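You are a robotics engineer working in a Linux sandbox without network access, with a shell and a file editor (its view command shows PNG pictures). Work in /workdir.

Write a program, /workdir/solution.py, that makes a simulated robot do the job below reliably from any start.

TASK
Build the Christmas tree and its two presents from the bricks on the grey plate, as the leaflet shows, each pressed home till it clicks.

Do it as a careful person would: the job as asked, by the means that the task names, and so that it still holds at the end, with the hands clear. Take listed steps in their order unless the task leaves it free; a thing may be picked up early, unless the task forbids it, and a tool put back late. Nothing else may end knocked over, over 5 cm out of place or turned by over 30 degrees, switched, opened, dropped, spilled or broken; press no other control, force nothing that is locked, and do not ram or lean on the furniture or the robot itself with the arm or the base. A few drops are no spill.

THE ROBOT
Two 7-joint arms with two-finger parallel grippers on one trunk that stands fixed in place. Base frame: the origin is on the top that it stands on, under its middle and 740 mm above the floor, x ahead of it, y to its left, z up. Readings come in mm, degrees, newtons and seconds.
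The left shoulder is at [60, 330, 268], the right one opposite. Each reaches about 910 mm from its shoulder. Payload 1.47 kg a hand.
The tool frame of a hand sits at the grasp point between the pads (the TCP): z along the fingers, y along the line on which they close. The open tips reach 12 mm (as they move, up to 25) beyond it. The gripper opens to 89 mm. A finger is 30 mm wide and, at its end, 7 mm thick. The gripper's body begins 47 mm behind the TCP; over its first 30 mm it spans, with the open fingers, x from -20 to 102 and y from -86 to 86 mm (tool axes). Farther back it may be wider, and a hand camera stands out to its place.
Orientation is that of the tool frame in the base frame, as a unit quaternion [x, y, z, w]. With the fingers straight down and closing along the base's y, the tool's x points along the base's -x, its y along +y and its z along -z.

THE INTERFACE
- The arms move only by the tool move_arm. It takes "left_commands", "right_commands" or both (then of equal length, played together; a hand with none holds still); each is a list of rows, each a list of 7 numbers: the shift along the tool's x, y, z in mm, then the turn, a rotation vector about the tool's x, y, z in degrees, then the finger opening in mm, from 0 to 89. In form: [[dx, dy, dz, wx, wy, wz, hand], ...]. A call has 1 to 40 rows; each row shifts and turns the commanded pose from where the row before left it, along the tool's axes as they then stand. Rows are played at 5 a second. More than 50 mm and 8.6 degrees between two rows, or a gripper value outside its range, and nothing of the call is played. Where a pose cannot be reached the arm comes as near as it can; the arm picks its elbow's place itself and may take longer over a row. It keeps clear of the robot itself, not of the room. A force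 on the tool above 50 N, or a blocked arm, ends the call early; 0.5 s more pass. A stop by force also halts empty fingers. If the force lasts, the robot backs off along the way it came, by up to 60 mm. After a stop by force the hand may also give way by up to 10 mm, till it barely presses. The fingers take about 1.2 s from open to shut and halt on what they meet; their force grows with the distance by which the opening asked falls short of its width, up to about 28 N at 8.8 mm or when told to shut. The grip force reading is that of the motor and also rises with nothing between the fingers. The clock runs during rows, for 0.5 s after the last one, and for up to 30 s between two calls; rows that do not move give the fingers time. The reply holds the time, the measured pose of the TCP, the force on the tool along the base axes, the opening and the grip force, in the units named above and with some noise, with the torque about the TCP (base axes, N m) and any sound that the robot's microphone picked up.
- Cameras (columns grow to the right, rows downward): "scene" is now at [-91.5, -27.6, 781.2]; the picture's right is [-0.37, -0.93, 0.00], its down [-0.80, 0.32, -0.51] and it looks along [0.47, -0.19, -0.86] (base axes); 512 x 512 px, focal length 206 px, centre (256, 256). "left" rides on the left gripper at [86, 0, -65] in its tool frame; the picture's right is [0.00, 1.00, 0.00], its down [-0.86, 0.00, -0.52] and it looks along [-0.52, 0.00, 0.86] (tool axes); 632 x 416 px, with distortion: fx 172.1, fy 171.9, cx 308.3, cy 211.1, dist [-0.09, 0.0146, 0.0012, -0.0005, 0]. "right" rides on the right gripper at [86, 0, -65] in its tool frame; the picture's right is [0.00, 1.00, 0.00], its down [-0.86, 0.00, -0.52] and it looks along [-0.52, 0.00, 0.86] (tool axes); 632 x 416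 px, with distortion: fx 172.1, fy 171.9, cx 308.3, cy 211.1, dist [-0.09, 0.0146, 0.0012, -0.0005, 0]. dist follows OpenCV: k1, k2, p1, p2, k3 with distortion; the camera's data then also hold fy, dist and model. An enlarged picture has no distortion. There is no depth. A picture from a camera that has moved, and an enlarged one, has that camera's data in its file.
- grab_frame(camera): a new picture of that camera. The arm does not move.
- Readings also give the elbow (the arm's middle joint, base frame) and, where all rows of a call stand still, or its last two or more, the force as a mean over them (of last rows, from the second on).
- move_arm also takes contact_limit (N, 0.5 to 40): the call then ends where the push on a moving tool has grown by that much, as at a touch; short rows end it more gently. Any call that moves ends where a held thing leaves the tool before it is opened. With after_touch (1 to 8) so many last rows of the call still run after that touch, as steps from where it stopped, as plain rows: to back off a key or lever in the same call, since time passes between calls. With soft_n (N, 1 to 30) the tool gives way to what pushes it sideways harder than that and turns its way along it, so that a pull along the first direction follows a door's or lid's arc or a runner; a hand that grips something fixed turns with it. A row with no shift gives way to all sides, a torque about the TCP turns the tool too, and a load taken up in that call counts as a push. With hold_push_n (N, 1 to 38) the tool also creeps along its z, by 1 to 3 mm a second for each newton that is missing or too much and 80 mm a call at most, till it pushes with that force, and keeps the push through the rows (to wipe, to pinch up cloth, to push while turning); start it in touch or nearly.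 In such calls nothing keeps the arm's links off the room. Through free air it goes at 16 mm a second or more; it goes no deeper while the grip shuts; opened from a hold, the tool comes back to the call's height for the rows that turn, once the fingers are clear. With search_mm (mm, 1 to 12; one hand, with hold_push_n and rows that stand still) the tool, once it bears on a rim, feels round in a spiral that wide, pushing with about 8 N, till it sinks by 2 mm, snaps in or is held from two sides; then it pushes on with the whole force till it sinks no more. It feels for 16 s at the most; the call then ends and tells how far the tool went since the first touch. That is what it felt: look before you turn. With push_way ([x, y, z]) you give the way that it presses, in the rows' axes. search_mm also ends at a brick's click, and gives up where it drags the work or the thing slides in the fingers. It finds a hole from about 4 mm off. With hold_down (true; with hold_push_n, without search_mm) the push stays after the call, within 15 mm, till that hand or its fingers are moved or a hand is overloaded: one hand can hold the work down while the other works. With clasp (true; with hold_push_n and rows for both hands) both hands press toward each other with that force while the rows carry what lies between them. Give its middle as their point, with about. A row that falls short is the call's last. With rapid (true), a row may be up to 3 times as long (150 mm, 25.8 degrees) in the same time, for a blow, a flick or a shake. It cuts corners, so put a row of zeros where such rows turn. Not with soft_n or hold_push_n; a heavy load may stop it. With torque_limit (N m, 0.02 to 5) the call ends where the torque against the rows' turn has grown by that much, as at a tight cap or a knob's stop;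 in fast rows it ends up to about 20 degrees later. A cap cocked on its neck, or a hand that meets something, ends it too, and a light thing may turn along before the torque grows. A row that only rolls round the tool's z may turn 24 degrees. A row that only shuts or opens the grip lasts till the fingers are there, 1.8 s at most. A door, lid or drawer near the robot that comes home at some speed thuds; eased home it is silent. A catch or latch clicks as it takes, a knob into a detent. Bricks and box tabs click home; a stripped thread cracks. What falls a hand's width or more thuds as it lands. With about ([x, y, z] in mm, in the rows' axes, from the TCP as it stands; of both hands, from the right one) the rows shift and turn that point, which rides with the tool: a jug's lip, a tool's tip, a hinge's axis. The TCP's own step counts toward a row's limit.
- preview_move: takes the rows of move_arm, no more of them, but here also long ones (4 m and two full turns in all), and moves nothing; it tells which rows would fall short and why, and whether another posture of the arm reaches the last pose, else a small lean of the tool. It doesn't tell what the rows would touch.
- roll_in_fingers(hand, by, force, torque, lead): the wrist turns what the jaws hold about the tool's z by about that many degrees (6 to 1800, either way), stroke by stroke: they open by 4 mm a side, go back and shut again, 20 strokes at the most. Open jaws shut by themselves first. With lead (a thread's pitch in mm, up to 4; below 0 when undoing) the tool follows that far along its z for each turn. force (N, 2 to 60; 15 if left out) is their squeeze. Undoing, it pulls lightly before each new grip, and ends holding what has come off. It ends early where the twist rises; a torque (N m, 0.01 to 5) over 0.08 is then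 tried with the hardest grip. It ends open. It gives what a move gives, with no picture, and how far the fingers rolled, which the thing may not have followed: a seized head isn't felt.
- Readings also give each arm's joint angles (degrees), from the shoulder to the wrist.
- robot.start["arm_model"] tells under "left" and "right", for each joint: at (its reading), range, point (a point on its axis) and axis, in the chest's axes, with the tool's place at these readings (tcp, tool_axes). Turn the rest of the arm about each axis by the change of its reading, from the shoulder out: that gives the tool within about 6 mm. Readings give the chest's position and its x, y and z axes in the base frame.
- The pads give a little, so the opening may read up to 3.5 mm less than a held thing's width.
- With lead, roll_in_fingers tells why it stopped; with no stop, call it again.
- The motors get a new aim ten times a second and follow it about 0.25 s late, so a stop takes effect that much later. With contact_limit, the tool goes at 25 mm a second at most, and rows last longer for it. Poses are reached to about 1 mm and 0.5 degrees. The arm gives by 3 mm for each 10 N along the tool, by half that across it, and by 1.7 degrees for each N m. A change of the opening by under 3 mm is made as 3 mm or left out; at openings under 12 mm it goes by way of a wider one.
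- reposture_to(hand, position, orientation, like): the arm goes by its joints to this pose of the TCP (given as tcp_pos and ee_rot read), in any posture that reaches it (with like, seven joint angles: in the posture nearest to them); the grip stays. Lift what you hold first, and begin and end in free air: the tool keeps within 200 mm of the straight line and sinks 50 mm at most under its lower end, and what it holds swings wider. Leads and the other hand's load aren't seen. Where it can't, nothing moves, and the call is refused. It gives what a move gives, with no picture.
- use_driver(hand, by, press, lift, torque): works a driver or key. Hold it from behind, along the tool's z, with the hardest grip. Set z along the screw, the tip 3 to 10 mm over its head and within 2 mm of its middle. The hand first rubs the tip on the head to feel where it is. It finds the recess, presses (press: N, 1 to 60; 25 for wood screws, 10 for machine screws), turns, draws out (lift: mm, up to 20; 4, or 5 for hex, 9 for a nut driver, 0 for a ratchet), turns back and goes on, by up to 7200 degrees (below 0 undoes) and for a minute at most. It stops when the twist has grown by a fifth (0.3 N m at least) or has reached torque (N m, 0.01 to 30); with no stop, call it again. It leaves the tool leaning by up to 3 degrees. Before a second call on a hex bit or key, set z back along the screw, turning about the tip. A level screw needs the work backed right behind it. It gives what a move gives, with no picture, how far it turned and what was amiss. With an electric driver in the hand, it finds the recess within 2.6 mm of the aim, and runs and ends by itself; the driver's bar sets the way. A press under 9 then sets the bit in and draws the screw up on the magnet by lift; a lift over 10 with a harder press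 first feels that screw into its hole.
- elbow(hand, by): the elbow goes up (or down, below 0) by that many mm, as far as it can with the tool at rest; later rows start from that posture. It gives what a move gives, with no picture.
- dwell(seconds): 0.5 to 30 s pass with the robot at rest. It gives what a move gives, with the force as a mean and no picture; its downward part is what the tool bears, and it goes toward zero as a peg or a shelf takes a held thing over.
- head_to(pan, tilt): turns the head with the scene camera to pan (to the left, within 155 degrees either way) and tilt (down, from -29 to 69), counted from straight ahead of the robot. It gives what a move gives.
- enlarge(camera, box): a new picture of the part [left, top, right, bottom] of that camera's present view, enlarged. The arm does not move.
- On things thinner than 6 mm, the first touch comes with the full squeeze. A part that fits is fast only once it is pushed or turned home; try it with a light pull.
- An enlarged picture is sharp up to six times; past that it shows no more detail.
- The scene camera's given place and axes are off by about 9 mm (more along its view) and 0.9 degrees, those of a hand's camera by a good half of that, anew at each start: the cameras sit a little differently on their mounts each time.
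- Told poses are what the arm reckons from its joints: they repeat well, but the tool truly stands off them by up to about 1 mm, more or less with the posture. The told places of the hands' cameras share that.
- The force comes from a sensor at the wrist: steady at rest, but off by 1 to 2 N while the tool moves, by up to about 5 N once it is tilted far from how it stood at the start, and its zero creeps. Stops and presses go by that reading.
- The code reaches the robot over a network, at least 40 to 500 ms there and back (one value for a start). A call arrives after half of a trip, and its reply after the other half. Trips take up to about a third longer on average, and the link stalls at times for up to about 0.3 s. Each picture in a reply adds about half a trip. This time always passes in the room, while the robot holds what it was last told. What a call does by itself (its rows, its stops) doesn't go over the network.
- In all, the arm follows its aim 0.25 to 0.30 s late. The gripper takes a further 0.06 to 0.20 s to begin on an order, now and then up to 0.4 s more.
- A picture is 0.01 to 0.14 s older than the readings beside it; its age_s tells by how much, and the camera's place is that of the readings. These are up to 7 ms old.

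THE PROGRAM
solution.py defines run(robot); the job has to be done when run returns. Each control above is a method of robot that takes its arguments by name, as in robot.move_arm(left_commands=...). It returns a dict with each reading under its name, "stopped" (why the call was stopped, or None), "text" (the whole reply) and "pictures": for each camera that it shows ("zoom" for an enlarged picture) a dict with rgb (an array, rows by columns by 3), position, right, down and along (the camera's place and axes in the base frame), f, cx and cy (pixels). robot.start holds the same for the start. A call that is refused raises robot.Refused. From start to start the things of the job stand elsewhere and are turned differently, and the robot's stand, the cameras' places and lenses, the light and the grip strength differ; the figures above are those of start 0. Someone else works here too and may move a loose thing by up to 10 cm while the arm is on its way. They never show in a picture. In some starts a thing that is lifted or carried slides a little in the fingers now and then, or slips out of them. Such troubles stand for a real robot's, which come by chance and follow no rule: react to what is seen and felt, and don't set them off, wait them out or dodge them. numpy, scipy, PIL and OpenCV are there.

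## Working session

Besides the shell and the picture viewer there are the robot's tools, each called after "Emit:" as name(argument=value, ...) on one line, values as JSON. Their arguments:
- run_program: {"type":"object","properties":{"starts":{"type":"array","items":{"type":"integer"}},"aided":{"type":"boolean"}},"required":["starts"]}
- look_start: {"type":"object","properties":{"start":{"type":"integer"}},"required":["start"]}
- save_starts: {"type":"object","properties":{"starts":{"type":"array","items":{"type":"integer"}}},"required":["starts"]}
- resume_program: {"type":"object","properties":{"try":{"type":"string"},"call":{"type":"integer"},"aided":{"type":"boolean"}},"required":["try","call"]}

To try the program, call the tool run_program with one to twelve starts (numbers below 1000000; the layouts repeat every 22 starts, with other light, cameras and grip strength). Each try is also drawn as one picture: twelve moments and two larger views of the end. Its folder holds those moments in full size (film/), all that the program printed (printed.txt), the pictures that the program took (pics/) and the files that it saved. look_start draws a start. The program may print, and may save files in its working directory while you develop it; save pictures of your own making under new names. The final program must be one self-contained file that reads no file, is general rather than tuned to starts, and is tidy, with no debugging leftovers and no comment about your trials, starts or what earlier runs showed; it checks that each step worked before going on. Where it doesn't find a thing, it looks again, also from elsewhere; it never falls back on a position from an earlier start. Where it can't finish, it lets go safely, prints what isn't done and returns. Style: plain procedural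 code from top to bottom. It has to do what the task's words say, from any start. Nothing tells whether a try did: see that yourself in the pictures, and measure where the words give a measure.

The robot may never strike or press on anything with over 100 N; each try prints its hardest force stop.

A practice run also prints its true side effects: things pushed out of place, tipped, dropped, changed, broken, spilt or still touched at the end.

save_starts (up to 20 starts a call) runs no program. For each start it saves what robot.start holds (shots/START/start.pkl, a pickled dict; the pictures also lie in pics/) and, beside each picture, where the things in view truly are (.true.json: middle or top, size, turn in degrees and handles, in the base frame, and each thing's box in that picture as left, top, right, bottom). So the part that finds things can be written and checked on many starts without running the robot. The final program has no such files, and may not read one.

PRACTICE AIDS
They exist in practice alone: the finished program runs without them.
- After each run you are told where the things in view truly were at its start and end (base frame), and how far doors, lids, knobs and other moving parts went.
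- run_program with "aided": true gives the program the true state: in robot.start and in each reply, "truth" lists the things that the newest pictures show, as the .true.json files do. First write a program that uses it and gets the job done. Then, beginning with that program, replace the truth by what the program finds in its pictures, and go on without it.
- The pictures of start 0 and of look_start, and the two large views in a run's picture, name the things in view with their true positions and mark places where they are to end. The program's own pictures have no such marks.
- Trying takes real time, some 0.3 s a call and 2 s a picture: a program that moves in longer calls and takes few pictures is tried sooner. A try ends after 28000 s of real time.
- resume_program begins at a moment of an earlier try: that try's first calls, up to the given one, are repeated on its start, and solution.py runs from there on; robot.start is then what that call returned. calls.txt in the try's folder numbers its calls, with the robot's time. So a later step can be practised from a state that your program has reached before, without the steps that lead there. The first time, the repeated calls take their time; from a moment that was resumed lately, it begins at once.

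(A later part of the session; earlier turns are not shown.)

```bash
cd /workdir && cat src/10_geom.py src/20_arm.py
```

```text
# ---------------------------------------------------------------- poses and shapes

def shift(x=0.0, y=0.0, z=0.0):
    T = np.eye(4)
    T[:3, 3] = x, y, z
    return T


def turn(x=0.0, y=0.0, z=0.0):
    """The pose that turns about this rotation vector."""
    T = np.eye(4)
    T[:3, :3] = Rotation.from_rotvec([x, y, z], degrees=True).as_matrix()
    return T


def inverse(T):
    return np.linalg.inv(T)


def apply(T, points):
    return np.asarray(points, float) @ T[:3, :3].T + T[:3, 3]


def twist(T):
    """A pose as six numbers: its shift and its rotation vector."""
    return np.r_[T[:3, 3], Rotation.from_matrix(T[:3, :3]).as_rotvec(degrees=True)]


def untwist(v):
    return shift(*v[:3]) @ turn(*v[3:])


def heading(T):
    return np.degrees(np.arctan2(T[1, 0] - T[0, 1], T[0, 0] + T[1, 1]))


def tilt(T):
    return np.degrees(np.arccos(np.clip(T[2, 2], -1, 1)))


def levelled(T, z):
    """The level pose at this height that has T's place and heading."""
    return shift(T[0, 3], T[1, 3], z) @ turn(z=heading(T))


def apart(A, B):
    """The level distance between two poses."""
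    return np.linalg.norm(A[:2, 3] - B[:2, 3])


def deviation(A, B):
    """The largest of the six numbers by which two poses differ."""
    return np.abs(twist(inverse(A) @ B)).max()


FINGERS_DOWN = turn(x=180)
UP = np.array([0.0, 0.0, 1.0])
NOTHING = np.zeros((0, 10, 4))


def box(x0, x1, y0, y1, z0, z1):
    return np.array(list(itertools.product((x0, x1), (y0, y1), (z0, z1))), float)


def circle(radius, z, count):
    a = (np.arange(count) + 0.5) * 2 * np.pi / count
    return np.c_[radius * np.cos(a), radius * np.sin(a), np.full(count, z)]


def solid(corners, grow=0.0):
    """A convex body as a stack of one: ten planes, each negative on the inside. Spare ones lie far off."""
    planes = np.unique(np.round(ConvexHull(corners).equations, 5) + 0.0, axis=0) - [0, 0, 0, grow]
    return np.r_[planes, np.tile([0, 0, 0, -1000], (10, 1))][None, :10]


def column(x, y, radius, z0, z1):
    return solid(np.r_[circle(radius, z0, 8), circle(radius, z1, 8)] + [x, y, 0])


def moved(T, solids):
    return solids @ inverse(T)


def depth_outside(points, solids):
    """How far each point lies outside the nearest solid, at the least."""
    flat, solids = np.insert(points.reshape(-1, 3), 3, 1, axis=1).astype(np.float32), solids.astype(np.float32)
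    least = np.full(len(flat), np.inf)
    for planes in solids:
        outside = planes @ flat.T
        depth = outside.max(0)
        near = np.flatnonzero((depth > 0.01) & (depth < np.minimum(least, 70)))
        beyond = np.maximum(outside[:, near], 0)  # off an edge or a corner, the planes add up
        depth[near] = np.maximum(depth[near], (beyond ** 2).sum(0) / np.linalg.norm(planes[:, :3].T @ beyond, axis=0))
        least = np.minimum(least, depth)
    return least.reshape(points.shape[:-1])


def rectangle(a, b, z):
    return np.array([(-a, -b, z), (a, -b, z), (a, b, z), (-a, b, z)], float)


def outline(corners):
    return list(zip(corners, np.roll(corners, -1, 0)))


def make_shape(lines, loops, solids, spacing=2):
    """A thing as points on its edges, the edges' directions there, and solids that hide them."""
    points = list(loops)
    ways = [np.roll(loop, -1, 0) - np.roll(loop, 1, 0) for loop in loops]
    for p, q in lines:
        count = max(2, round(np.linalg.norm(q - p) / spacing))
        points.append(p + (q - p) * np.linspace(0, 1, count + 2)[1:-1, None])
        ways.append(np.tile(q - p, (count, 1)))
    ways = np.concatenate(ways)
    return SimpleNamespace(points=np.concatenate(points), ways=ways / np.linalg.norm(ways, axis=1)[:, None],
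                           solids=np.concatenate(solids))


def part_shape(kind):
    """The shape of a brick or of the plate, with its outermost corners and the block that it fills."""
    nx, ny, _ = KINDS[kind]
    a, b = nx * PITCH / 2 - INSET, ny * PITCH / 2 - INSET
    top = PLATE_HEIGHT if kind == "plate" else HEIGHT
    studs = [np.array([(i - (nx - 1) / 2) * PITCH, (j - (ny - 1) / 2) * PITCH, 0])
             for i in range(1 if kind == "slope" else nx) for j in range(ny)]
    loops = [circle(radius, top + STUD, count) + stud
             for stud in studs for radius, count in ((HOLE_RADIUS, 12), (STUD_RADIUS, 8))]
    if kind == "round":
        corners = np.r_[circle(a, 0, 24), circle(a, top, 24)]
        body, lines = column(0, 0, a, 0, top), []
        loops += [circle(a, 0, 48), circle(a, top, 48), circle(a - WALL, 0, 32)]
    else:
        profile = [(-a, 0), (a, 0), (a, top), (-a, top)]
        if kind == "slope":
            profile[2:3] = [(a, SLOPE_LIP), (0, top)]
        near, far = (np.array([(x, y, z) for x, z in profile]) for y in (-b, b))
        corners = np.r_[near, far]
        body, lines = solid(corners), [*zip(near, far), *outline(near), *outline(far)]
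        if kind == "plate":  # its foot is lost in its own shadow
            lines = [(p, q) for p, q in lines if p[2] and q[2]]
        else:
            lines += outline(rectangle(a - WALL, b - WALL, 0))
            loops += [circle(radius, 0, 14) + [(i - nx / 2) * PITCH, 0, 0]
                      for i in range(1, nx) for radius in TUBE_RADII]
    shape = make_shape(lines, loops, [body] + [column(x, y, STUD_RADIUS, top - 2, top + STUD) for x, y, _ in studs])
    corners = np.concatenate([corners] + [circle(STUD_RADIUS, top + STUD, 6) + stud for stud in studs])
    shape.corners = corners[ConvexHull(corners).vertices]
    shape.half, shape.block = np.array([a, b]), solid(box(-a, a, -b, b, 0, top + STUD))
    return shape


SHAPES = {kind: part_shape(kind) for kind in KINDS}

# The ways in which each kind can lie, upright first, with the turn after which that looks the same again.
LIES = {kind: [(np.eye(4), KINDS[kind][2]), (turn(x=180), KINDS[kind][2]), (turn(x=90), 360)] for kind in KINDS}
LIES["2x4"].append((turn(y=90), 360))
LIES["2x6"].append((turn(y=90), 360))
LIES["round"].append((turn(x=90) @ turn(z=45), 360))
LIES["slope"] += [(turn(x=-90), 360), (turn(y=-90), 360), (turn(y=142), 360)]

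# The board is seen by the dark mat inside its rim.
BOARD_SOLID = solid(box(-BOARD[0], BOARD[0], -BOARD[1], BOARD[1], 0, BOARD[2]))
SHAPES["board"] = make_shape(outline(rectangle(BOARD[0] - RIM, BOARD[1] - RIM, BOARD[2])), [], [BOARD_SOLID], 10)

# The leaflet is a leaning card, with a foot and a stand behind it. Its y points away from the reader.
CARD = np.array([(-210, -96, 3), (210, -96, 3), (210, 59, 266), (-210, 59, 266)], float)
FOOT = rectangle(210, 96, 2)
STAND = np.array([(x, y, z) for x in (-150, 150) for y, z in ((-90, 0), (96, 0), (50, 245))], float)
LEAFLET_PARTS = [np.r_[CARD, CARD + [0, 3, -1.5]], np.r_[FOOT, FOOT - [0, 0, 2]], STAND]
SHAPES["leaflet"] = make_shape(outline(CARD) + outline(FOOT)[1:], [], [solid(part) for part in LEAFLET_PARTS], 10)


def seat(step):
    """Where a step's brick belongs, in the plate's frame."""
    _, _, x, y, layer, angle = step
    return shift(x, y, PLATE_HEIGHT + layer * HEIGHT) @ turn(z=angle)


def build_parts():
    """The plate and what is built on it, as kinds and poses in the plate's frame."""
    return [("plate", np.eye(4))] + [(step[1], seat(step)) for step in world.built]


def build_shape(ceiling=np.inf):
    """The plate and what is built on it as one shape, without covered studs and without edges above the ceiling."""
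    parts = [(SHAPES[kind], T) for kind, T in build_parts()]
    points = np.concatenate([apply(T, shape.points) for shape, T in parts])
    ways = np.concatenate([shape.ways @ T[:3, :3].T for shape, T in parts])
    bare = depth_outside(points + 2 * UP, np.concatenate([moved(T, shape.solids[:1]) for shape, T in parts])) > -1
    bare &= points[:, 2] < ceiling
    return SimpleNamespace(points=points[bare], ways=ways[bare],
                           solids=np.concatenate([moved(T, shape.solids) for shape, T in parts]),
                           corners=np.concatenate([apply(T, shape.corners) for shape, T in parts]))


# ---------------------------------------------------------------- the arms' kinematics and room

SHOULDERS = {"left": np.array([60.0, 330, 268]), "right": np.array([60.0, -330, 268])}
MIRROR = {"left": -1, "right": 1}
LINKS = np.array([(0, 0, 0), (0, 0, 293), (52.5, 0, 0), (-77.5, 0, 342.5), (0, 0, 0), (-76, 0, 97), (0, 0, 149.8)])
LOWEST = np.array([-120, -90, -100, 12, -170, -88, -168.0])
HIGHEST = np.array([120, 100, 100, 173, 170, 140, 168.0])

TABLE = solid(box(-2000, 2000, -2000, 2000, -500, 0))
HEAD_POLE = column(-45, 0, 75, 0, 900)
ARM_BASES = np.concatenate([column(x, y, 78, 0, 335) for x, y, _ in SHOULDERS.values()])
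LEAFLET_ROOM = np.concatenate([solid(part, 10) for part in LEAFLET_PARTS])
PARKED = np.array([35, -35, 0, 80, 0, 110, 0.0])
LOOK_BACK, DRAW_BACK = 60, 35  # how far from a brick the hand looks before it takes it, and after it lets go

# Spheres that cover the right arm: the link, the middle in that link's frame, the radius.
ARM_SPHERES = np.array([(1, 0, 80, 0, 56), (1, 0, 85, 60, 54), (1, 0, 70, 120, 58), (1, 0, 10, 165, 58),
                        (2, 15, 0, -58, 60), (3, 0, 0, 0, 62), (3, 0, -70, 0, 60), (3, -35, -75, 55, 56),
                        (3, -70, -45, 110, 58), (3, -77, 0, 160, 52), (4, 0, 0, -130, 48), (4, 0, -35, -80, 48),
                        (4, 0, -60, -40, 48), (4, 0, -55, 0, 52), (5, 0, 5, 0, 52), (5, -60, 0, 10, 56),
                        (5, -76, 0, 65, 46)], float)


def other(hand):
    return HANDS[hand == "left"]


def forward(hand, joints):
    """For each row of joint angles: the tool's pose, and the joints' places and axes and the links' axes."""
    q = np.radians(np.atleast_2d(joints))
    R = np.tile(np.eye(3), (len(q), 1, 1))
    p = np.tile(SHOULDERS[hand], (len(q), 1))
    places, axes, frames = [], [], []
    for i, link in enumerate(LINKS):
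        axis = np.array([0, 1, 0]) if i % 2 else np.array([0, 0, MIRROR[hand]])
        places.append(p)
        axes.append(R @ axis)
        R = R @ Rotation.from_rotvec(q[:, i, None] * axis).as_matrix()
        frames.append(R)
        p = p + R @ link
    T = np.tile(np.eye(4), (len(q), 1, 1))
    T[:, :3, :3], T[:, :3, 3] = R * [-1, -1, 1], p
    return T, np.stack(places, 1), np.stack(axes, 1), np.stack(frames, 1)


def solve_joints(hand, goals, joints, stiff=None):
    """Joint angles near the given ones for each goal pose, and whether they reach it. One joint may be kept stiff."""
    q = np.array(np.atleast_2d(joints), float)
    ease = np.where(np.arange(7) == stiff, 0.3 if stiff else 0.02, 1)
    for _ in range(30):
        T, places, axes, _ = forward(hand, q)
        miss = np.c_[(goals[..., :3, 3] - T[:, :3, 3]) / 300,
                     Rotation.from_matrix(goals[..., :3, :3] @ T[:, :3, :3].transpose(0, 2, 1)).as_rotvec()]
        size = np.linalg.norm(miss, axis=1)
        if size.max() < 1e-4:
            break
        miss /= np.maximum(1, size / 0.4)[:, None]
        free = ease * np.where((q <= LOWEST) | (q >= HIGHEST), 0.1, 1)
        J = np.concatenate([np.cross(axes, T[:, None, :3, 3] - places) / 300, axes], 2) * free[..., None]
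        step = J @ np.linalg.solve(J.transpose(0, 2, 1) @ J + 5e-4 * np.eye(6), miss[..., None])
        q = np.clip(q + np.degrees(free * step[..., 0]), LOWEST, HIGHEST)
    return q, size < 2e-3


def postures(hand, goals, swivel=0):
    """An elbow-up posture for each goal pose, and whether it reaches it. With swivel, the elbow leans inward."""
    goals = np.asarray(goals).reshape(-1, 4, 4)
    wrist = goals[:, :3, 3] - 247 * goals[:, :3, 2] - SHOULDERS[hand]
    q = np.tile([0, 10, 0, 115, 0, 55, 0.0], (len(goals), 1))
    q[:, 0] = MIRROR[hand] * np.degrees(np.arctan2(wrist[:, 1], wrist[:, 0]))
    roll = inverse(forward(hand, q)[0]) @ goals
    q[:, 6] = MIRROR[hand] * np.degrees(np.arctan2(roll[:, 1, 0] - roll[:, 0, 1], roll[:, 0, 0] + roll[:, 1, 1]))
    q += np.multiply(swivel, [1, 0, -1, 0, 0, 0, 0])
    return solve_joints(hand, goals, np.clip(q, LOWEST, HIGHEST), stiff=0 if swivel else 2)


def tip_reach(gap):
    """How far the finger tips stand beyond the tool point at this opening."""
    return np.sqrt(55 ** 2 - (gap / 2 - 9.5) ** 2) - 30


def hand_spheres(gap):
    """Spheres (x, y, z, radius) that cover the fingers, the gripper's body and its camera."""
    y, z = gap / 2, tip_reach(gap)
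    finger = [(x, y + dy, z - dz, 0) for x in (-16, -8, 0, 8, 16) for dy in (0, 7) for dz in (0, 14)]
    finger += [(x, y + 7, z, 0) for x in (-12, -4, 4, 12)]
    finger += [(x, y + 14, z - 10, 0) for x in (-7, 7)] + [(x, y + 4, z - 30, 4) for x in (-12, 12)]
    finger += [(0, y + 12, z - 46, 13), (0, y + 26, z - 60, 11), (0, y * 0.7 + 44, z - 72, 12),
               (0, 32, -70, 27), (0, 22, -105, 34), (0, 12, -148, 44)]
    body = [(0, 0, -70, 27), (94, 0, -80, 20), (65, 0, -105, 10), (-45, 0, -103, 24)]
    return np.r_[finger, np.multiply(finger, [1, -1, 1, 1]), body]


@functools.cache
def opening_spheres(width):
    """The hand's spheres while it lets go of something this wide."""
    return np.r_[hand_spheres(width), hand_spheres(min(width + 10, 89))]


def arm_spheres(hand, joints):
    _, places, _, frames = forward(hand, joints)
    link = ARM_SPHERES[:, 0].astype(int)
    middles = ARM_SPHERES[:, 1:4] * [1, MIRROR[hand], 1]
    return places[:, link] + np.einsum("nsij,sj->nsi", frames[:, link], middles), ARM_SPHERES[:, 4]


def obstacles(without=None):
    """Everything that a hand has to keep clear of, as solids."""
    solids = [TABLE, HEAD_POLE, ARM_BASES, moved(world.leaflet, LEAFLET_ROOM), moved(world.board, BOARD_SOLID)]
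    solids += [moved(world.plate @ T, SHAPES[kind].block) for kind, T in build_parts()]
    solids += [moved(brick.pose, SHAPES[brick.kind].block) for brick in world.loose if brick is not without]
    return np.concatenate(solids)


def hand_room(tools, spheres, solids):
    """The free room around the hand at each of these poses of the tool."""
    tools = np.asarray(tools).reshape(-1, 4, 4)
    middles = spheres[:, :3] @ tools[:, :3, :3].transpose(0, 2, 1) + tools[:, None, :3, 3]
    return (depth_outside(middles, solids) - spheres[:, 3]).min(1)


def arm_room(hand, joints, other_joints):
    """The free room between the arm's links and the leaflet, the table's things and the other arm."""
    middles, radii = arm_spheres(hand, joints)
    solids = [moved(shift(z=40), TABLE), HEAD_POLE, moved(world.leaflet, SHAPES["leaflet"].solids)]
    solids += [moved(world.plate @ T, SHAPES[kind].block) for kind, T in build_parts()]
    room = depth_outside(middles, np.concatenate(solids)) - radii
    room[:, :2] += 8  # the shoulder only turns on the spot and needs less margin
    theirs, their_radii = arm_spheres(other(hand), other_joints)
    theirs = np.r_[theirs[0], apply(forward(other(hand), other_joints)[0][0], [(0, 0, -110), (30, 0, -40)])]
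    between = np.linalg.norm(middles[:, :, None] - theirs, axis=3) - radii[:, None] - np.r_[their_radii, 70, 90]
    return np.minimum(room.min(1), between.min((1, 2)) - 25)


def reachable(hand, stages, spheres, margin, without=None):
    """Postures for the first stage's poses of the tool, and whether the arm can go on straight from each of them
    through the later stages, with this much room round the hand.
    """
    stages, solids = np.reshape(stages, (len(stages), -1, 4, 4)), obstacles(without)
    joints, fine = np.zeros((stages.shape[1], 7)), np.zeros(stages.shape[1], bool)
    unsolved = ~fine
    for tools in stages[::-1]:
        unsolved[unsolved] = hand_room(tools[unsolved], spheres, solids) > margin
    for swivel in (0, 20, 40, -20):
        if unsolved.any():
            way = [postures(hand, stages[0, unsolved], swivel)]
            for tools in stages[1:]:
                way.append(solve_joints(hand, tools[unsolved], way[-1][0]))
            reached = np.all([there & (np.minimum(q - LOWEST, HIGHEST - q).min(1) > 3) for q, there in way], axis=0)
            clear = np.all([arm_room(hand, q, PARKED) > 10 for q, _ in way], axis=0)
            joints[unsolved], fine[unsolved] = way[0][0], reached & clear
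            unsolved[unsolved] = reached & ~clear
    return joints, fine


def descent(tools, height):
    """The stages in which the tool comes down from this height to these poses, and then draws back."""
    return [shift(z=share * height) @ tools for share in (1, 2 / 3, 1 / 3, 0)] + [tools @ shift(z=-DRAW_BACK)]


def carried_spheres(hand):
    """The hand's spheres as it is now, with those of the brick that it holds."""
    spheres = hand_spheres(world.state[hand + "_finger_gap"])
    held = world.held[hand]
    if held:
        a, b = SHAPES[held.kind].half
        points = [(x, y, 0) for x in np.linspace(-a, a, 7) for y in (-b, 0, b)]
        spheres = np.r_[spheres, np.c_[apply(held.grip, points), np.zeros(len(points))]]
    return spheres


def stopovers(hand, start, goal):
    """Postures that a path may pass through: above its two ends, and high over the table."""
    ends = np.repeat([start, goal], 8, axis=0)
    tools = forward(hand, ends)[0]
    outward = (tools[:, :3, 3] - SHOULDERS[hand]) * [1, 1, 0]
    out, up = np.tile([(0, 30), (0, 70), (0, 120), (0, 200), (50, 50), (100, 120), (-50, 50), (-100, 120)], (2, 1)).T
    tools[:, :3, 3] += out[:, None] * outward / np.linalg.norm(outward, axis=1)[:, None] + up[:, None] * UP
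    high = [(base, shoulder, 0, elbow, 0, 180 - shoulder - elbow, (start[6] + goal[6]) / 2)
            for base in range(-35, 80, 18) for shoulder, elbow in ((-25, 95), (-20, 125), (0, 95), (20, 60), (20, 90))]
    return np.r_[solve_joints(hand, tools, ends, stiff=0)[0], high]


def plan_path(hand, goal):
    """Postures to pass through on the way to this one: the shortest chain of legs that leaves enough room."""
    def room_at(joints):
        return np.minimum(hand_room(forward(hand, joints)[0], spheres, solids),
                          arm_room(hand, joints, joint_angles(other(hand))) - 5)

    spheres, solids = carried_spheres(hand), obstacles()
    stops = stopovers(hand, joint_angles(hand), goal)
    stops = np.r_[[joint_angles(hand), goal], stops[room_at(stops) > 8]]
    cost = 30 + np.abs((stops[:, None] - stops) * [1, 1, 1, 1, 0.5, 0.5, 0.3]).sum(2)
    checked = set()
    while True:
        total, following = dijkstra(cost, indices=1, return_predecessors=True)
        if total[0] > 1e5:
            raise Trouble("there is no clear way for the arm")
        path = [0]
        while path[-1] != 1:
            path.append(following[path[-1]])
        legs = {(min(leg), max(leg)) for leg in zip(path, path[1:])} - checked
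        if not legs:
            return stops[path[1:]]
        for a, b in legs:
            room = room_at(np.linspace(stops[a], stops[b], int(np.abs(stops[a] - stops[b]).max() / 2.5) + 5))
            gain = np.linspace(-2, 40, len(room))
            wanted = np.minimum(np.minimum(room[0] + gain, room[-1] + gain[::-1]), 15)
            blocked = room.min() < min(3, room[0] - 2, room[-1] - 2)
            cost[a, b] = cost[b, a] = cost[a, b] + 40 * max(0, (wanted - room).max()) + 1e6 * blocked
        checked |= legs
```

```bash
cd /workdir && cat src/60_plan.py devlog.py; cat tmp/e8.py; cat stat.sh lg.sh seated.sh
```

```text
# ---------------------------------------------------------------- planning how to hold a brick

PAD = np.array(list(itertools.product(np.arange(-15, 16, 3), [0], np.arange(-25.5, 0, 3))), float)


def closing_frames(brick):
    """Frames in a brick's middle whose y is a line on which the fingers can close, and whose z points up."""
    x, y, z = brick.pose[:3, :3].T
    upright = tilt(brick.pose) < 45
    axes = [y] if brick.kind == "slope" else [y, x]
    if abs(z[2]) < 0.7:
        axes = [np.cross(z, UP)] if brick.kind == "round" else axes + [z]
    for axis in axes:
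        for side in (1, -1) * int(abs(axis[2]) < 0.7):
            across = side * axis / np.linalg.norm(axis)
            along = np.cross(across, z if upright else UP)
            frame = shift(*middle(brick.pose))
            frame[:3, :3] = np.c_[along, across, np.cross(along, across)]
            frame[:3, ::2] /= np.linalg.norm(along)
            yield frame


def grasps(brick, plain):
    """Ways to grasp a brick, best first. Plain ones stand square and nearly straight on it."""
    shape, options = SHAPES[brick.kind], []
    pitches = (0, 12, -12) if plain else (0, 15, -15, 30, -30, 45, -45, 55)
    skews, rises = ((0,), (8, 11)) if plain else ((0, 12, -12, 22, -22), (4, 8, 11))
    for frame in closing_frames(brick):
        corners = apply(inverse(frame) @ brick.pose, shape.corners)
        low, high = corners.min(0), corners.max(0)
        width = round(high[1] - low[1], 1)
        if width > (40 if plain else 70):
            continue
        slides = [0, 3, -3, 6, -6, 10, -10] + [20, -20] * int(high[0] > 25 and not plain)
        for pitch, skew, slide, rise in itertools.product(pitches, skews, slides, rises):
            lean = np.radians(pitch)
            height = max(low[2] + rise - 3 * bool(pitch and plain) + 16 * abs(np.sin(lean)), high[2] - 24)
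            tips = (frame @ shift(slide + 8 * np.sin(2 * lean), (low[1] + high[1]) / 2, height) @ turn(z=skew)
                    @ FINGERS_DOWN @ turn(y=pitch))
            overlap = 9 * np.sum(depth_outside(apply(inverse(brick.pose) @ tips, PAD), shape.solids[:1]) < 0)
            span = width + 2 * max(high[0] + abs(slide), 16) * np.sin(np.radians(abs(skew)))
            tool = tips @ shift(z=-tip_reach(width))
            grip = inverse(tool) @ frame @ turn(z=skew) @ inverse(frame) @ brick.pose  # the pads turn it square
            cost = (abs(pitch) / 4 + abs(skew) + abs(slide) / 3 + abs(rise - 8) + (width > 40) * 4
                    + max(0, 200 - overlap) / 20)
            options += [SimpleNamespace(tool=tool, grip=grip, width=width, gap=round(span + spare), cost=cost + extra)
                        for spare, extra in ((16, 0), (8, 3)) if overlap > 90 and span + spare <= 89]
    return sorted(options, key=lambda option: option.cost)


def free_grasps(hand, brick, options):
    """Those of the options that this hand can look at, approach and take, with the postures to look from."""
    free = []
    for gap in {option.gap for option in options}:
        some = [option for option in options if option.gap == gap and not any(
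            hand == who and deviation(tool, option.tool) < 7 for who, tool in world.shunned)]
        if some:
            spheres = np.r_[hand_spheres(gap), hand_spheres(some[0].width)]
            stages = [[option.tool @ shift(z=-back) for option in some] for back in (LOOK_BACK, 15, 0)]
            joints, fine = reachable(hand, stages, spheres, 1.5, brick)
            fine &= hand_room(stages[0], spheres, obstacles()) > 8
            effort = np.abs(joints - joint_angles(hand)).max(1) / 100 + np.maximum(0, np.abs(joints[:, 6]) - 140) / 10
            free += [(some[i].cost + effort[i], some[i], joints[i]) for i in np.flatnonzero(fine)]
    return [(option, q) for _, option, q in sorted(free, key=lambda item: item[0])]


def hover_height(step):
    """How far over its seat a brick is clear of all that is built."""
    top = max(T[2, 3] for _, T in build_parts()) + HEIGHT + STUD
    return max(top + 12 - seat(step)[2, 3], 20) if world.built else 20


def plan_place(hand, step, grip, margin, lenient):
    """The pose on the plate for a brick held with this grip, or None if the hand can't press it in there."""
    closing = np.abs(grip[1, :2])
    if tilt(grip @ FINGERS_DOWN) > 20 or (closing.max() if KINDS[step[1]][2] == 90 else closing[1]) < 0.95:
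        return None
    seats = np.array([seat(step) @ turn(z=angle) for angle in range(0, 360, KINDS[step[1]][2])])
    tools = world.plate @ seats @ inverse(grip)
    spheres = opening_spheres(32)
    joints, fine = reachable(hand, descent(tools, hover_height(step)), spheres, margin)
    top = apply(seat(step), rectangle(10, 10, HEIGHT + STUD))
    blind = np.array([hidden(top, eye[:3, 3], bodies(build_parts())).any()
                      for eye in seats @ inverse(grip) @ world.mount[hand]])
    fine &= lenient | ~blind
    if not fine.any():
        return None
    room = np.minimum(hand_room(tools, spheres[spheres[:, 3] > 0], obstacles()), 12)
    cost = np.maximum(np.abs(joints[:, 6]), 130) + abs(joints[:, 6] - joint_angles(hand)[6]) / 10 - 5 * room
    return seats[np.argmin(np.where(fine, cost + 200 * blind, np.inf))]


def disorder(kind, T):
    """How many quarter turns in the hand a brick that lies like this is from standing upright."""
    up = T[2, :3]
    if up[2] > 0.7:
        return 0
    if up[2] < -0.7:
        return 3
    return 2 if abs(up[1]) > 0.7 and kind in ("2x6", "slope") else 1


def rests(kind):
    """The lies in which a brick can be put down, with the leans about a lower edge from which it settles into them."""
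    a, b = SHAPES[kind].half
    edges = np.array([(a, 0, 0), (-a, 0, 0), (0, b, 0), (0, -b, 0)])
    leans = [shift(*edge) @ turn(*np.cross(UP, np.sign(edge)) * angle) @ shift(*-edge)
             for angle in (18, 36) for edge in edges if angle * abs(edge.sum()) < 900]
    sides = [turn(y=-90), turn(x=90), turn(x=-90)] + [turn(y=90)] * (kind != "slope")
    sides.sort(key=lambda lie: disorder(kind, lie))
    return [(np.eye(4), lean) for lean in [np.eye(4)] + leans] + [(lie, np.eye(4)) for lie in sides]


RESTS = {kind: rests(kind) for kind in KINDS}


def resting_poses(kind, grip, spheres, limit):
    """The ways to set a held brick down at height zero with less disorder than the limit, best first.

    Each is the pose in which it is let go and the pose into which it settles: an upright brick may be let go
    leaning on an edge. A limit above 3 takes it as it hangs, as low as the fingers allow.
    """
    ways = [(FINGERS_DOWN @ turn(*twist(grip)[3:]), np.eye(4))] if limit > 3 else RESTS[kind]
    poses = []
    for lie, lean in ways:
        _, closing, pointing = grip[:3, :3] @ (lie @ lean)[2, :3]  # how steeply the tool's axes then rise
        if disorder(kind, lie) < limit and pointing < -0.47 and abs(closing) < 0.25:
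            settled = set_down(kind, lie @ shift(z=-HEIGHT / 2), 0)
            lowest = (apply(settled @ lean @ inverse(grip), spheres[:, :3])[:, 2] - spheres[:, 3]).min()
            if lowest > 1 or limit > 3:
                poses.append((shift(z=max(0, 1 - lowest)) @ settled @ lean, settled))
    return poses


def free_places(hand, kind, grip, width, limit):
    """Such pairs of poses at free places on the board that this hand can reach, best first."""
    spots = apply(world.board, grid(BOARD[0] - 50, BOARD[1] - 45, 22) + BOARD[2] * UP)
    blocks = np.concatenate([moved(T, SHAPES[part].block) for part, T in known_parts()])
    room = depth_outside(spots + 4 * UP, blocks) - np.linalg.norm(SHAPES[kind].half)
    cost = (np.linalg.norm(spots - tool_pose(hand)[:3, 3], axis=1) / 4 - 4 * np.minimum(room, 35)
            + np.linalg.norm(spots - world.plate[:3, 3], axis=1) + 1000 * (room < 8))
    spots = spots[np.argsort(cost)[:max(1, np.sum(room >= 8))]]
    places = np.array([shift(*spot) for spot in np.r_[spots[:10], spots[10:110:4]]])
    places = (places[:, None] @ [turn(z=angle) for angle in range(0, 360, 30)]).reshape(-1, 4, 4)
    spheres = opening_spheres(width)
    for released, settled in resting_poses(kind, grip, spheres, limit):
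        tools = places @ released @ inverse(grip)
        joints, fine = reachable(hand, descent(tools, 45), spheres, 0.9)
        cost = (np.arange(len(places)) // 12 + np.abs(joints - joint_angles(hand)).max(1) / 20
                + np.abs(joints[:, 6]) / 40)
        for place in places[fine][np.argsort(cost[fine])]:
            yield place @ released, place @ settled


def nearer_hands():
    return sorted(HANDS, key=lambda hand: np.linalg.norm(SHOULDERS[hand] - world.plate[:3, 3]))


def plan_grasp(hand, brick, limit, lenient):
    """A plan to take a brick and put it down with less disorder than the limit or, with limit 0, to build it in."""
    step, tried = STEPS[len(world.built)], set()
    if limit == 0 and not belongs(brick, step):
        return None
    options = [option for option in grasps(brick, limit == 0)
               if limit == 0 or resting_poses(brick.kind, option.grip, opening_spheres(option.width), limit)]
    for grasp, joints in free_grasps(hand, brick, options):
        grip = tuple(np.round(twist(grasp.grip) / 3))
        if grip in tried:
            continue
        tried.add(grip)
        if limit == 0:
            goal = plan_place(hand, step, grasp.grip, 2.5, lenient)
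        else:
            goal = next(free_places(hand, brick.kind, grasp.grip, grasp.width, limit), None)
        if goal is not None:
            return SimpleNamespace(hand=hand, brick=brick, grasp=grasp, joints=joints, limit=max(limit, 1))
    return None


def plan_pick(bricks, lenient):
    """A plan that builds one of these bricks in or turns it more upright, or else only takes it to a better place.

    Unless lenient, it rather regrasps than use the farther hand or lose sight of the seat.
    """
    ways = sorted(itertools.product(nearer_hands(), (0, 1, 4)), key=lambda way: way[1] if lenient else way[1] > 1)
    plans = (plan_grasp(hand, brick, disorder(brick.kind, brick.pose) + slack, lenient)
             for hand, slack in ways for brick in bricks)
    return next(filter(None, plans), None)


def plan_put_down(hand):
    """Where to let go of the held brick, and the brick as it then lies: if possible, well to be taken again."""
    held = world.held[hand]
    for limit in (held.limit, 3, 4):
        places = itertools.islice(free_places(hand, held.kind, held.grip, held.width, limit), 200)
        options = [(released, SimpleNamespace(colour=held.colour, kind=held.kind, pose=settled))
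                   for released, settled in places if all(deviation(settled, T) > 12 for T in world.used_places)]
        for taker, (released, brick) in itertools.product(nearer_hands(), options[:6] + options[6::17]):
            if (not belongs(held, STEPS[len(world.built)])
                    or plan_grasp(taker, brick, disorder(brick.kind, brick.pose), True)):
                return released, brick
        if options:
            return options[0]
    raise Trouble("there is no place to put the brick down")


# ---- development only: tracing
import pickle, time, traceback, os, builtins
np.set_printoptions(precision=2, suppress=True, linewidth=200)
LOG = open('log.txt', 'w') if not globals().get('NOLOG') else None
def log(*a):
    builtins.print(f"{world.state.get('t', 0):6.1f} #{world.robot.n}", *a, file=LOG, flush=True)
def print(*a):
    builtins.print(*a); log('PRINT', *a)
class Proxy:
    def __init__(s, r): s.r = r; s.n = 0; s.start = r.start; s.Refused = r.Refused
    def __getattr__(s, k):
        f = getattr(s.r, k)
        def g(**a):
            s.n += 1
            o = f(**a)
            if k == 'enlarge':
                pickle.dump(dict(pic=o['pictures']['zoom'], hand=a['camera'], truth=o.get('truth'), world=snapshot()), open(f'v{s.n:04d}.pkl', 'wb'))
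            elif (o.get('stopped') and 'as much as was asked' not in o['stopped']) or o.get('heard'):
                log('   ', k, {x: y for x, y in a.items() if 'commands' not in x and x in ('hold_push_n', 'search_mm', 'contact_limit')}, 'stopped:', o.get('stopped'), 'heard:', o.get('heard'), {x: y for x, y in o.items() if 'went' in x or 'search' in x or 'felt' in x}, [o[h + '_ft_force'] for h in HANDS if h + '_commands' in a])
            return o
        return g
def snapshot():
    w = {k: v for k, v in vars(world).items() if k not in ('robot', 'lenses', 'state')}
    w['state'] = {k: v for k, v in world.state.items() if k not in ('pictures', 'arm_model')}
    return w
def P(T): return np.r_[T[:3, 3], heading(T), tilt(T)].round(1)
def trace(name, show):
    f = globals()[name]
    def g(*a, **k):
        t = time.process_time()
        try: r = f(*a, **k)
        except Trouble as e:
            log(name, 'TROUBLE', e); raise
        s = show(r, *a, **k)
        if s is not None: log(name, s, f'({time.process_time() - t:.1f}s)')
        return r
    globals()[name] = g
LAST = []
def _fit(r, view, shape, *a, **k):
    LAST.append(round(r[1], 2))
trace('fit_edges', _fit)
trace('find_board_and_leaflet', lambda r: f'{P(world.board)} {P(world.leaflet)}')
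trace('find_again', lambda r, v, n, T, c: f'{n} {P(r)} {max(LAST[-6:])}')
trace('search_build', lambda r, *a, **k: f'{P(r[0]) if r[1] else None} {r[1]:.2f}')
trace('calibrate', lambda r, h: f'{h} {twist(world.correction[h])} {P(world.plate)}')
trace('identify', lambda r, v, b, l, s: f'{b.colour} {b.place.round()} {b.area:.0f} {l.start} {s} -> ' + (f'{r.kind} {P(r.pose)} {r.match:.2f}' if r.match else 'none'))
trace('survey', lambda r: f'{len(world.loose)} missing {dict(missing_bricks())}')
trace('plan_pick', lambda r, b, a: ('None' if b else None) if r is None else f'lim {r.limit} {r.hand} {r.brick.colour} {r.brick.kind} {P(r.brick.pose)} grip {twist(r.grasp.grip @ FINGERS_DOWN)} gap {r.grasp.gap} cost {r.grasp.cost:.1f} q {r.joints.round()}')
trace('look_at_held', lambda r, h, *a: f'{twist(world.held[h].grip @ FINGERS_DOWN)} {LAST[-1]} gap {world.state[h + "_finger_gap"]}' if not a else None)
trace('sight', lambda r, h, t: f'off {twist(r)} m {LAST[-2:]} grip {twist(world.held[h].grip @ FINGERS_DOWN)} plate {P(world.plate)}')
trace('height_over_seat', lambda r, v, s: f'{r} {LAST[-2:]}')
trace('press_held', lambda r, *a: f'{r}')
trace('press_from_above', lambda r, *a: f'{r}')
trace('locate_build', lambda r, h, s: f'{P(world.plate)} {LAST[-1]}')
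trace('plan_put_down', lambda r, h: f'{P(r[0])} {P(r[1].pose)}')
trace('put_down', lambda r, h: f'{P(world.loose[-1].pose)}')
trace('touch_down', lambda r, h, d: f'{bool(r)} {twist(inverse(world.plate @ seat(STEPS[len(world.built)])) @ tool_pose(h) @ world.held[h].grip) if world.held[h] else None}')
trace('press', lambda r, h, f: f'{f} click {r} grip force {world.state[h + "_gripper_force"]}')
trace('hover', lambda r, *a: None if r else 'NOT AS EXPECTED')
trace('build_step', lambda r, s: f'DONE {s[:2]}')
_run = run
def run(robot):
    _run(Proxy(robot))
import glob,re,collections
C=collections.defaultdict(collections.Counter); G=collections.Counter()
for f in sorted(glob.glob('runs/02[3-9]*/log.txt')+glob.glob('runs/03*/log.txt')):
    L=open(f).read().splitlines(); last=None; pend=[]
    gs=[]
    for l in L:
        m=re.search(r"hold_push_n': ([\d.]+).*heard: (.*?) \{",l)
        if m and 'click' in m[2]: last=round(float(m[1]),1)
        if 'pop' in l: print(f,l[:130])
        if 'click' in l and 'heard' in l and 'hold_push' not in l: print(f,l[:130])
        m=re.search(r' press (\d+) click (\w+) grip force ([\d.]+)',l)
        if m: pend.append((m[1],last if m[2]=='True' else 'no')); last=None; gs.append(float(m[3]))
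        m=re.search(r"DONE \('(\w+)', '(\w+)'\)",l)
        if m:
            for p in pend: C[m[1],m[2]][p]+=1
            if not pend or pend[-1][1]=='no': print(f,'UNCLICKED',l[:60])
            pend=[]
    if gs: G[round(sorted(gs)[len(gs)//2])]+=1
for k,v in C.items(): print(k,sorted(v.items(),key=str))
print(sorted(G.items()))
#!/bin/bash
# per run: troubles, failed presses, put-downs, hovers
for r in "$@"; do echo "$r: presses $(grep -c ' press 2[48]' runs/$r/log.txt) unclicked $(grep -c ' press 2[48] click False' runs/$r/log.txt) above $(grep -c ' press 38' runs/$r/log.txt) putdowns $(grep -c ' put_down \[' runs/$r/log.txt) hover $(grep -c 'NOT AS' runs/$r/log.txt) calib $(grep -c ' calibrate' runs/$r/log.txt) done $(grep -c 'DONE' runs/$r/log.txt) end $(tail -1 runs/$r/log.txt | awk '{print $1}')"; grep -E "PRINT|stopped: [^N]|heard: [^cN]" runs/$r/log.txt | sed -e 's/  */ /g' | cut -c1-170; done
#!/bin/bash
# lg.sh run from_call [to_call]
awk -v a=${2:-0} -v b=${3:-99999} '{n=substr($2,2)+0; if (n>=a && n<=b) print}' runs/$1/log.txt | grep -v "${4:-find_again}" | sed -e 's/  */ /g' -e 's/ ([0-9.]*s)$//' | cut -c1-220
#!/bin/bash
for r in "$@"; do echo $r; grep -A1 "press 2[48]" runs/$r/log.txt | grep -v "^--" | sed -e 's/  */ /g' -e 's/ plate .*//' -e 's/grip force.*//' | paste - - | cut -c1-170; done
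```

```bash
cd /workdir && python3 tmp/e8.py; ./lg.sh 033_start105 0 200 'find_again|identify' | grep -v identify | head -90
```

```text
runs/023_start1/log.txt UNCLICKED  108.7 #58 build_step DONE ('red', '2x4') (19.2s)
runs/023_start2/log.txt  489.4 #293     move_arm {'hold_push_n': 16.8} stopped: None heard: click, pop, click {} [[-0.5, -0.2, 16.5]]
runs/025_start33/log.txt UNCLICKED  240.9 #174 build_step DONE ('green', '2x4') (1.5s)
runs/033_start105/log.txt UNCLICKED  120.2 #69 build_step DONE ('red', '2x4') (7.6s)
runs/033_start105/log.txt  592.5 #355     reposture_to {} stopped: None heard: click, pop {} []
runs/033_start105/log.txt  592.5 #355     reposture_to {} stopped: None heard: click, pop {} []
runs/033_start105/log.txt UNCLICKED  597.5 #359 build_step DONE ('blue', '2x2') (2.5s)
('red', '2x4') [(('28', 'no'), 3), (('28', 23.8), 31), (('28', 28.0), 5), (('38', 22.8), 1)]
('green', '2x6') [(('28', 23.8), 39)]
('orange', '2x2') [(('24', 'no'), 3), (('24', 14.4), 33), (('24', 20.4), 1), (('28', 16.8), 5)]
('green', 'slope') [(('24', 'no'), 7), (('24', 14.4), 118), (('24', 20.4), 18), (('28', 'no'), 4), (('28', 16.8), 18), (('28', 23.8), 1), (('28', 8.4), 1)]
('green', '2x4') [(('28', 'no'), 1), (('28', 23.8), 38)]
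('green', '2x2') [(('24', 'no'), 3), (('24', 14.4), 32), (('24', 24.0), 1), (('28', 'no'), 1), (('28', 16.8), 5)]
('yellow', 'round') [(('24', 14.4), 32), (('24', 20.4), 1), (('28', 16.8), 5)]
('red', '2x2') [(('24', 'no'), 8), (('24', 14.4), 32), (('28', 'no'), 4), (('28', 16.8), 5)]
('blue', '2x2') [(('24', 'no'), 4), (('24', 14.4), 28), (('24', 20.4), 2), (('24', 24.0), 1), (('28', 'no'), 1), (('28', 16.8), 4)]
[(21, 1), (23, 2), (25, 1), (26, 1), (28, 34)]
 3.8 #3 find_board_and_leaflet [ 476.2 -193.8 0. -0. 0. ] [571.3 133.5 0. -6.8 0. ]
 17.3 #7 find_again board [ 483.1 -201.8 0. -0.3 0. ] 0.98
 17.3 #8 find_again leaflet [582.2 122.6 0. -7.1 0. ] 0.99
 17.3 #9 search_build [ 484.7 -203.1 5.3 179.3 0.2] 0.86
 23.0 #11 search_build [ 484.1 -203.3 4.4 -0.3 0.3] 0.95
 27.1 #13 search_build [ 477.6 -201.8 9.6 -0.4 0.3] 0.93
 31.3 #15 search_build [ 480.7 -205.7 10. -0.5 0.2] 0.97
 36.3 #17 search_build [ 480. -206.4 9.8 -0.6 0.3] 0.93
 36.3 #17 calibrate right [ 4.1 0.47 -5.79 -0.14 0.07 -0.02] [ 480.3 -206.1 10. -0.4 0.2]
 39.4 #19 find_again board [ 479. -204.5 0. -0. 0. ] 0.99
 39.4 #20 find_again leaflet [576.6 120.2 0. -6.8 0. ] 1.0
 39.4 #21 search_build [ 480.7 -205.8 10.5 -0.3 0.1] 0.87
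 39.4 #30 survey 12 missing {}
 39.4 #30 survey 12 missing {}
 39.4 #30 plan_pick lim 1 right red 2x4 [ 180.9 -202.5 9.6 168.4 0.1] grip [ 14. 0. 35.04 46.59 -0. 173.87] gap 47 cost 9.8 q [ 21. -20. 0. 161. 17. 67. 22.]
 62.5 #33 plan_pick lim 1 right red 2x4 [ 180. -203.5 10.3 168.6 0.4] grip [ 14. 0. 35.04 46.59 -0. 173.87] gap 47 cost 9.8 q [ 20. -20. 0. 160. 17. 67. 22.]
 73.1 #38 look_at_held [ 14.79 0.14 34.18 46.55 0.46 173.74] 0.94 gap 31.7
 73.1 #38 plan_put_down [ 369. -116.5 10. -150. 0. ] [ 369. -116.5 10. -150. 0. ]
 76.2 #40 look_at_held [ 14.77 0.02 34.3 46.66 0.41 173.83] 0.92 gap 31.7
 84.6 #44 put_down [ 369. -116.5 10. -150. 0. ]
 84.6 #44 plan_pick lim 1 right red 2x4 [ 369. -116.5 10. -150. 0. ] grip [ 0. -0. 32.65 -0. -0. 180. ] gap 47 cost 0.0 q [ 35. -6. 0. 146. -0. 39. 5.]
 87.9 #47 plan_pick lim 1 right red 2x4 [ 368.5 -116.8 10.4 -150.1 0.3] grip [ 0. 0. 32.65 -0. -0. 180. ] gap 47 cost 0.0 q [ 35. -6. -0. 146. -0. 40. 5.]
 95.7 #52 look_at_held [ 0.62 -0.03 32.19 0.38 0.09 -179.95] 0.9 gap 31.7
 97.9 #54 search_build [ 480.9 -205.8 10. -0.5 0.3] 0.92
 97.9 #54 locate_build [ 480.9 -205.8 10. -0.5 0.3] 0.92
 97.9 #55 sight off [ 0.11 0. 20.04 -0.18 0.28 0.43] m [0.89, 0.92] grip [ 0.5 -0. 32.26 -0.47 -0.15 179.99] plate [ 480.9 -206. 9.9 -0.5 0.4]
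 101.1 #57 sight off [-0.61 0.2 7.06 -0.25 0.45 -0.1 ] m [0.88, 0.93] grip [ 0.54 -0.03 32.19 0.25 0.19 -179.99] plate [ 479.8 -205.9 9.6 -0.5 0.4]
 103.1 #59 sight off [ 0.58 -0.14 7.01 -0.02 -0.35 -0.1 ] m [0.87, 0.93] grip [ 0.52 -0.02 32.2 0.49 0.2 -179.99] plate [ 480.2 -205.9 10. -0.4 0.4]
 107.3 #61 touch_down True [ -0.36 -0.02 3.51 0.55 0.15 179.9 ]
 116.4 #65 press 28 click False grip force 21.4
 116.4 #66 sight off [ 0.02 0.05 0.71 -0.04 0.29 0.03] m [0.87, 0.94] grip [ 0.3 -0. 27.86 0.81 -0.03 -180. ] plate [ 480. -206.2 10. -0.5 0.5]
 116.4 #66 press_held False
 120.2 #69 search_build [ 479.8 -205.9 10.2 -0.6 0.4] 0.92
 120.2 #69 locate_build [ 479.8 -205.9 10.2 -0.6 0.4] 0.92
 120.2 #69 height_over_seat 0.8962314561670499 [0.85, 0.85]
 120.2 #69 build_step DONE ('red', '2x4')
 120.2 #69 plan_pick lim 1 right green 2x6 [ 647.9 -270.7 10.6 -179.4 0.2] grip [ -0. 0. 32.65 -0. -0. 180. ] gap 47 cost 0.0 q [ 6. 31. -0. 96. -0. 53. 5.]
 124.8 #72 plan_pick lim 1 right green 2x6 [ 647.4 -271.4 10.3 -179.4 0.4] grip [ 0. 0. 32.65 -0. -0. 180. ] gap 47 cost 0.0 q [ 6. 31. -0. 96. -0. 54. 5.]
 132.3 #77 look_at_held [ 0.72 -0.02 33.02 0.26 0.05 -180. ] 0.91 gap 31.7
 134.9 #79 search_build [ 479.7 -205.5 10.1 -0.5 0.3] 0.89
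 134.9 #79 locate_build [ 479.7 -205.5 10.1 -0.5 0.3] 0.89
 134.9 #80 sight off [ 0.44 0.09 19.71 -0.19 -0.21 0.08] m [0.92, 0.91] grip [ 0.66 0. 33.09 -0.27 -0.1 180. ] plate [ 479.5 -205.5 10. -0.5 0.3]
 138.1 #82 sight off [ 0.81 -0.32 6.55 0.11 0.14 0.05] m [0.93, 0.9] grip [ 0.58 -0.02 33.12 0.3 0.12 -179.99] plate [ 480.1 -206. 10.1 -0.6 0.3]
 142.3 #84 touch_down True [ 0.11 -0.07 3.96 0.22 -0.18 -179.84]
 147.6 #87 move_arm {'hold_push_n': 23.8} stopped: None heard: click, click {} [[-0.8, 0.7, 20.3]]
 151.3 #88 press 28 click True grip force 21.4
 151.3 #89 sight off [ 0.12 0.03 -0.07 0.15 -0.07 0.06] m [0.92, 0.89] grip [ 0.46 0.02 28.17 -0.11 -0.2 -179.94] plate [ 480.5 -205.8 10.2 -0.6 0.4]
 151.3 #89 press_held True
 155.2 #92 search_build [ 480.5 -205.8 10.3 -0.5 0.2] 0.89
 155.2 #92 locate_build [ 480.4 -205.8 10.3 -0.6 0.3] 0.89
 155.2 #92 height_over_seat -0.015185071712057657 [0.84, 0.84]
 155.2 #92 build_step DONE ('green', '2x6')
 155.2 #92 plan_pick lim 1 right orange 2x2 [ 297.2 -158.8 10. 27.6 0.3] grip [-0. 0. 32.65 0. -0. -0. ] gap 47 cost 0.0 q [ 36. -23. 0. 162. 0. 41. 8.]
 159.9 #95 plan_pick lim 1 right orange 2x2 [ 296.6 -159.6 10.3 27.7 0.2] grip [ 0. -0. 32.65 0. 0. -0. ] gap 47 cost 0.0 q [ 36. -23. -0. 162. -0. 41. 8.]
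 167.7 #100 look_at_held [ 0.9 -0.01 32.68 0.01 -0.18 0.01] 0.89 gap 31.7
 170.3 #102 search_build [ 480.6 -206.2 10.1 -0.6 0.5] 0.86
 170.3 #102 locate_build [ 480.6 -206.2 10.1 -0.6 0.5] 0.86
 170.3 #103 sight off [-0.34 0.34 20.23 0.1 0.04 0.11] m [0.84, 0.89] grip [ 0.93 -0.01 32.55 0.02 -0.32 -0.04] plate [ 480.7 -206.2 10. -0.6 0.5]
 173.7 #105 sight off [ 0.01 -0.42 6.83 0.12 -0.06 0.12] m [0.85, 0.88] grip [ 0.9 0. 32.59 0.02 -0.23 -0.05] plate [ 480.1 -205.7 9.9 -0.5 0.5]
 177.9 #107 touch_down True [ 0.33 0.38 4.03 0.12 -0.06 0.12]
 180.4 #109 move_arm {'hold_push_n': 14.399999999999999} stopped: None heard: click {} [[-1.4, 0.3, 14.5]]
 184.2 #110 press 24 click True grip force 21.4
 184.2 #111 sight off [-0.14 -0.02 -0.01 0.05 0.26 0.06] m [0.83, 0.89] grip [ 0.84 -0.01 32.6 0.01 -0.53 0. ] plate [ 480.6 -205.6 10.1 -0.5 0.5]
 184.2 #111 press_held True
 187.7 #114 search_build [ 480.5 -205.4 10.3 -0.5 0.4] 0.87
 187.7 #114 locate_build [ 480.5 -205.4 10.3 -0.5 0.4] 0.87
 187.7 #114 height_over_seat -0.15070356466036672 [0.85, 0.85]
 187.7 #114 build_step DONE ('orange', '2x2')
 187.7 #114 plan_pick lim 1 right green slope [ 614. -198.4 10.7 -2.6 0.1] grip [-3. -0. 32.65 -0. -0. 0. ] gap 47 cost 1.0 q [ 13. 27. -0. 102. -0. 51. 16.]
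 192.0 #117 plan_pick lim 1 right green slope [ 613.8 -198. 10. -2.6 0.9] grip [-3. 0. 32.65 -0. -0. 0. ] gap 47 cost 1.0 q [ 14. 27. -0. 103. -1. 50. 17.]
 199.5 #122 look_at_held [-2.54 -0.03 32.43 -0.02 -0.67 0.48] 0.91 gap 31.7
 202.6 #124 search_build [ 480.6 -205.4 10.2 -0.6 0.4] 0.89
 202.6 #124 locate_build [ 480.6 -205.4 10.2 -0.6 0.4] 0.89
 202.6 #125 sight off [-0.31 0.2 34.94 0. 0.01 0.06] m [0.89, 0.9] grip [-2.47 -0.02 32.32 -0.02 -0.86 0.5 ] plate [ 480.6 -205.4 10.1 -0.6 0.4]
 206.4 #127 sight off [ 2.62 0.37 34.93 0.02 0.13 0.06] m [0.86, 0.9] grip [-2.5 -0.02 32.3 -0.03 -0.96 0.51] plate [ 480.6 -205.5 10.5 -0.6 0.4]
 209.3 #129 sight off [ 1.59 0.32 6.96 -0.04 0.15 0.11] m [0.9, 0.89] grip [-2.42 -0.01 32.25 -0.02 -0.94 0.47] plate [ 480.9 -205.4 10.7 -0.6 0.3]
 213.7 #131 touch_down True [-0.78 0.29 2.75 -0.04 0.15 0.11]
 216.3 #133 move_arm {'hold_push_n': 14.399999999999999} stopped: None heard: click {} [[0.1, 0.7, 12.1]]
 220.0 #134 press 24 click True grip force 21.3
 220.0 #135 sight off [ 0.71 0.06 0.34 0.01 -0.49 -0.03] m [0.87, 0.9] grip [-1.9 -0.01 31.88 -0.02 -0.4 0.39] plate [ 480.2 -205.1 10.2 -0.4 0.3]
 220.0 #135 press_held True
 223.7 #138 search_build [ 479.9 -205. 10.5 -0.3 0.3] 0.88
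 223.7 #138 locate_build [ 479.9 -205. 10.5 -0.3 0.3] 0.88
 223.7 #138 height_over_seat None [0.83, 0.81]
 223.7 #138 build_step DONE ('green', 'slope')
 223.7 #138 plan_pick lim 1 right green slope [ 343.8 -266.7 9.9 -7.1 0.9] grip [-3. 0. 32.65 -0. 0. -0. ] gap 47 cost 1.0 q [ 12. -22. -0. 161. -0. 42. 20.]
 228.4 #141 plan_pick lim 1 right green slope [ 343.7 -267.2 9. -7.2 0.4] grip [-3. -0. 32.65 -0. 0. -0. ] gap 47 cost 1.0 q [ 13. -23. -0. 162. -1. 40. 20.]
 236.2 #146 look_at_held [-2.71 -0.02 31.5 0.03 -0.48 -0.43] 0.91 gap 31.7
 242.9 #149 search_build [ 480.8 -204.9 10.4 -0.3 0.1] 0.90
 242.9 #149 locate_build [ 480.8 -204.9 10.4 -0.3 0.1] 0.9
```

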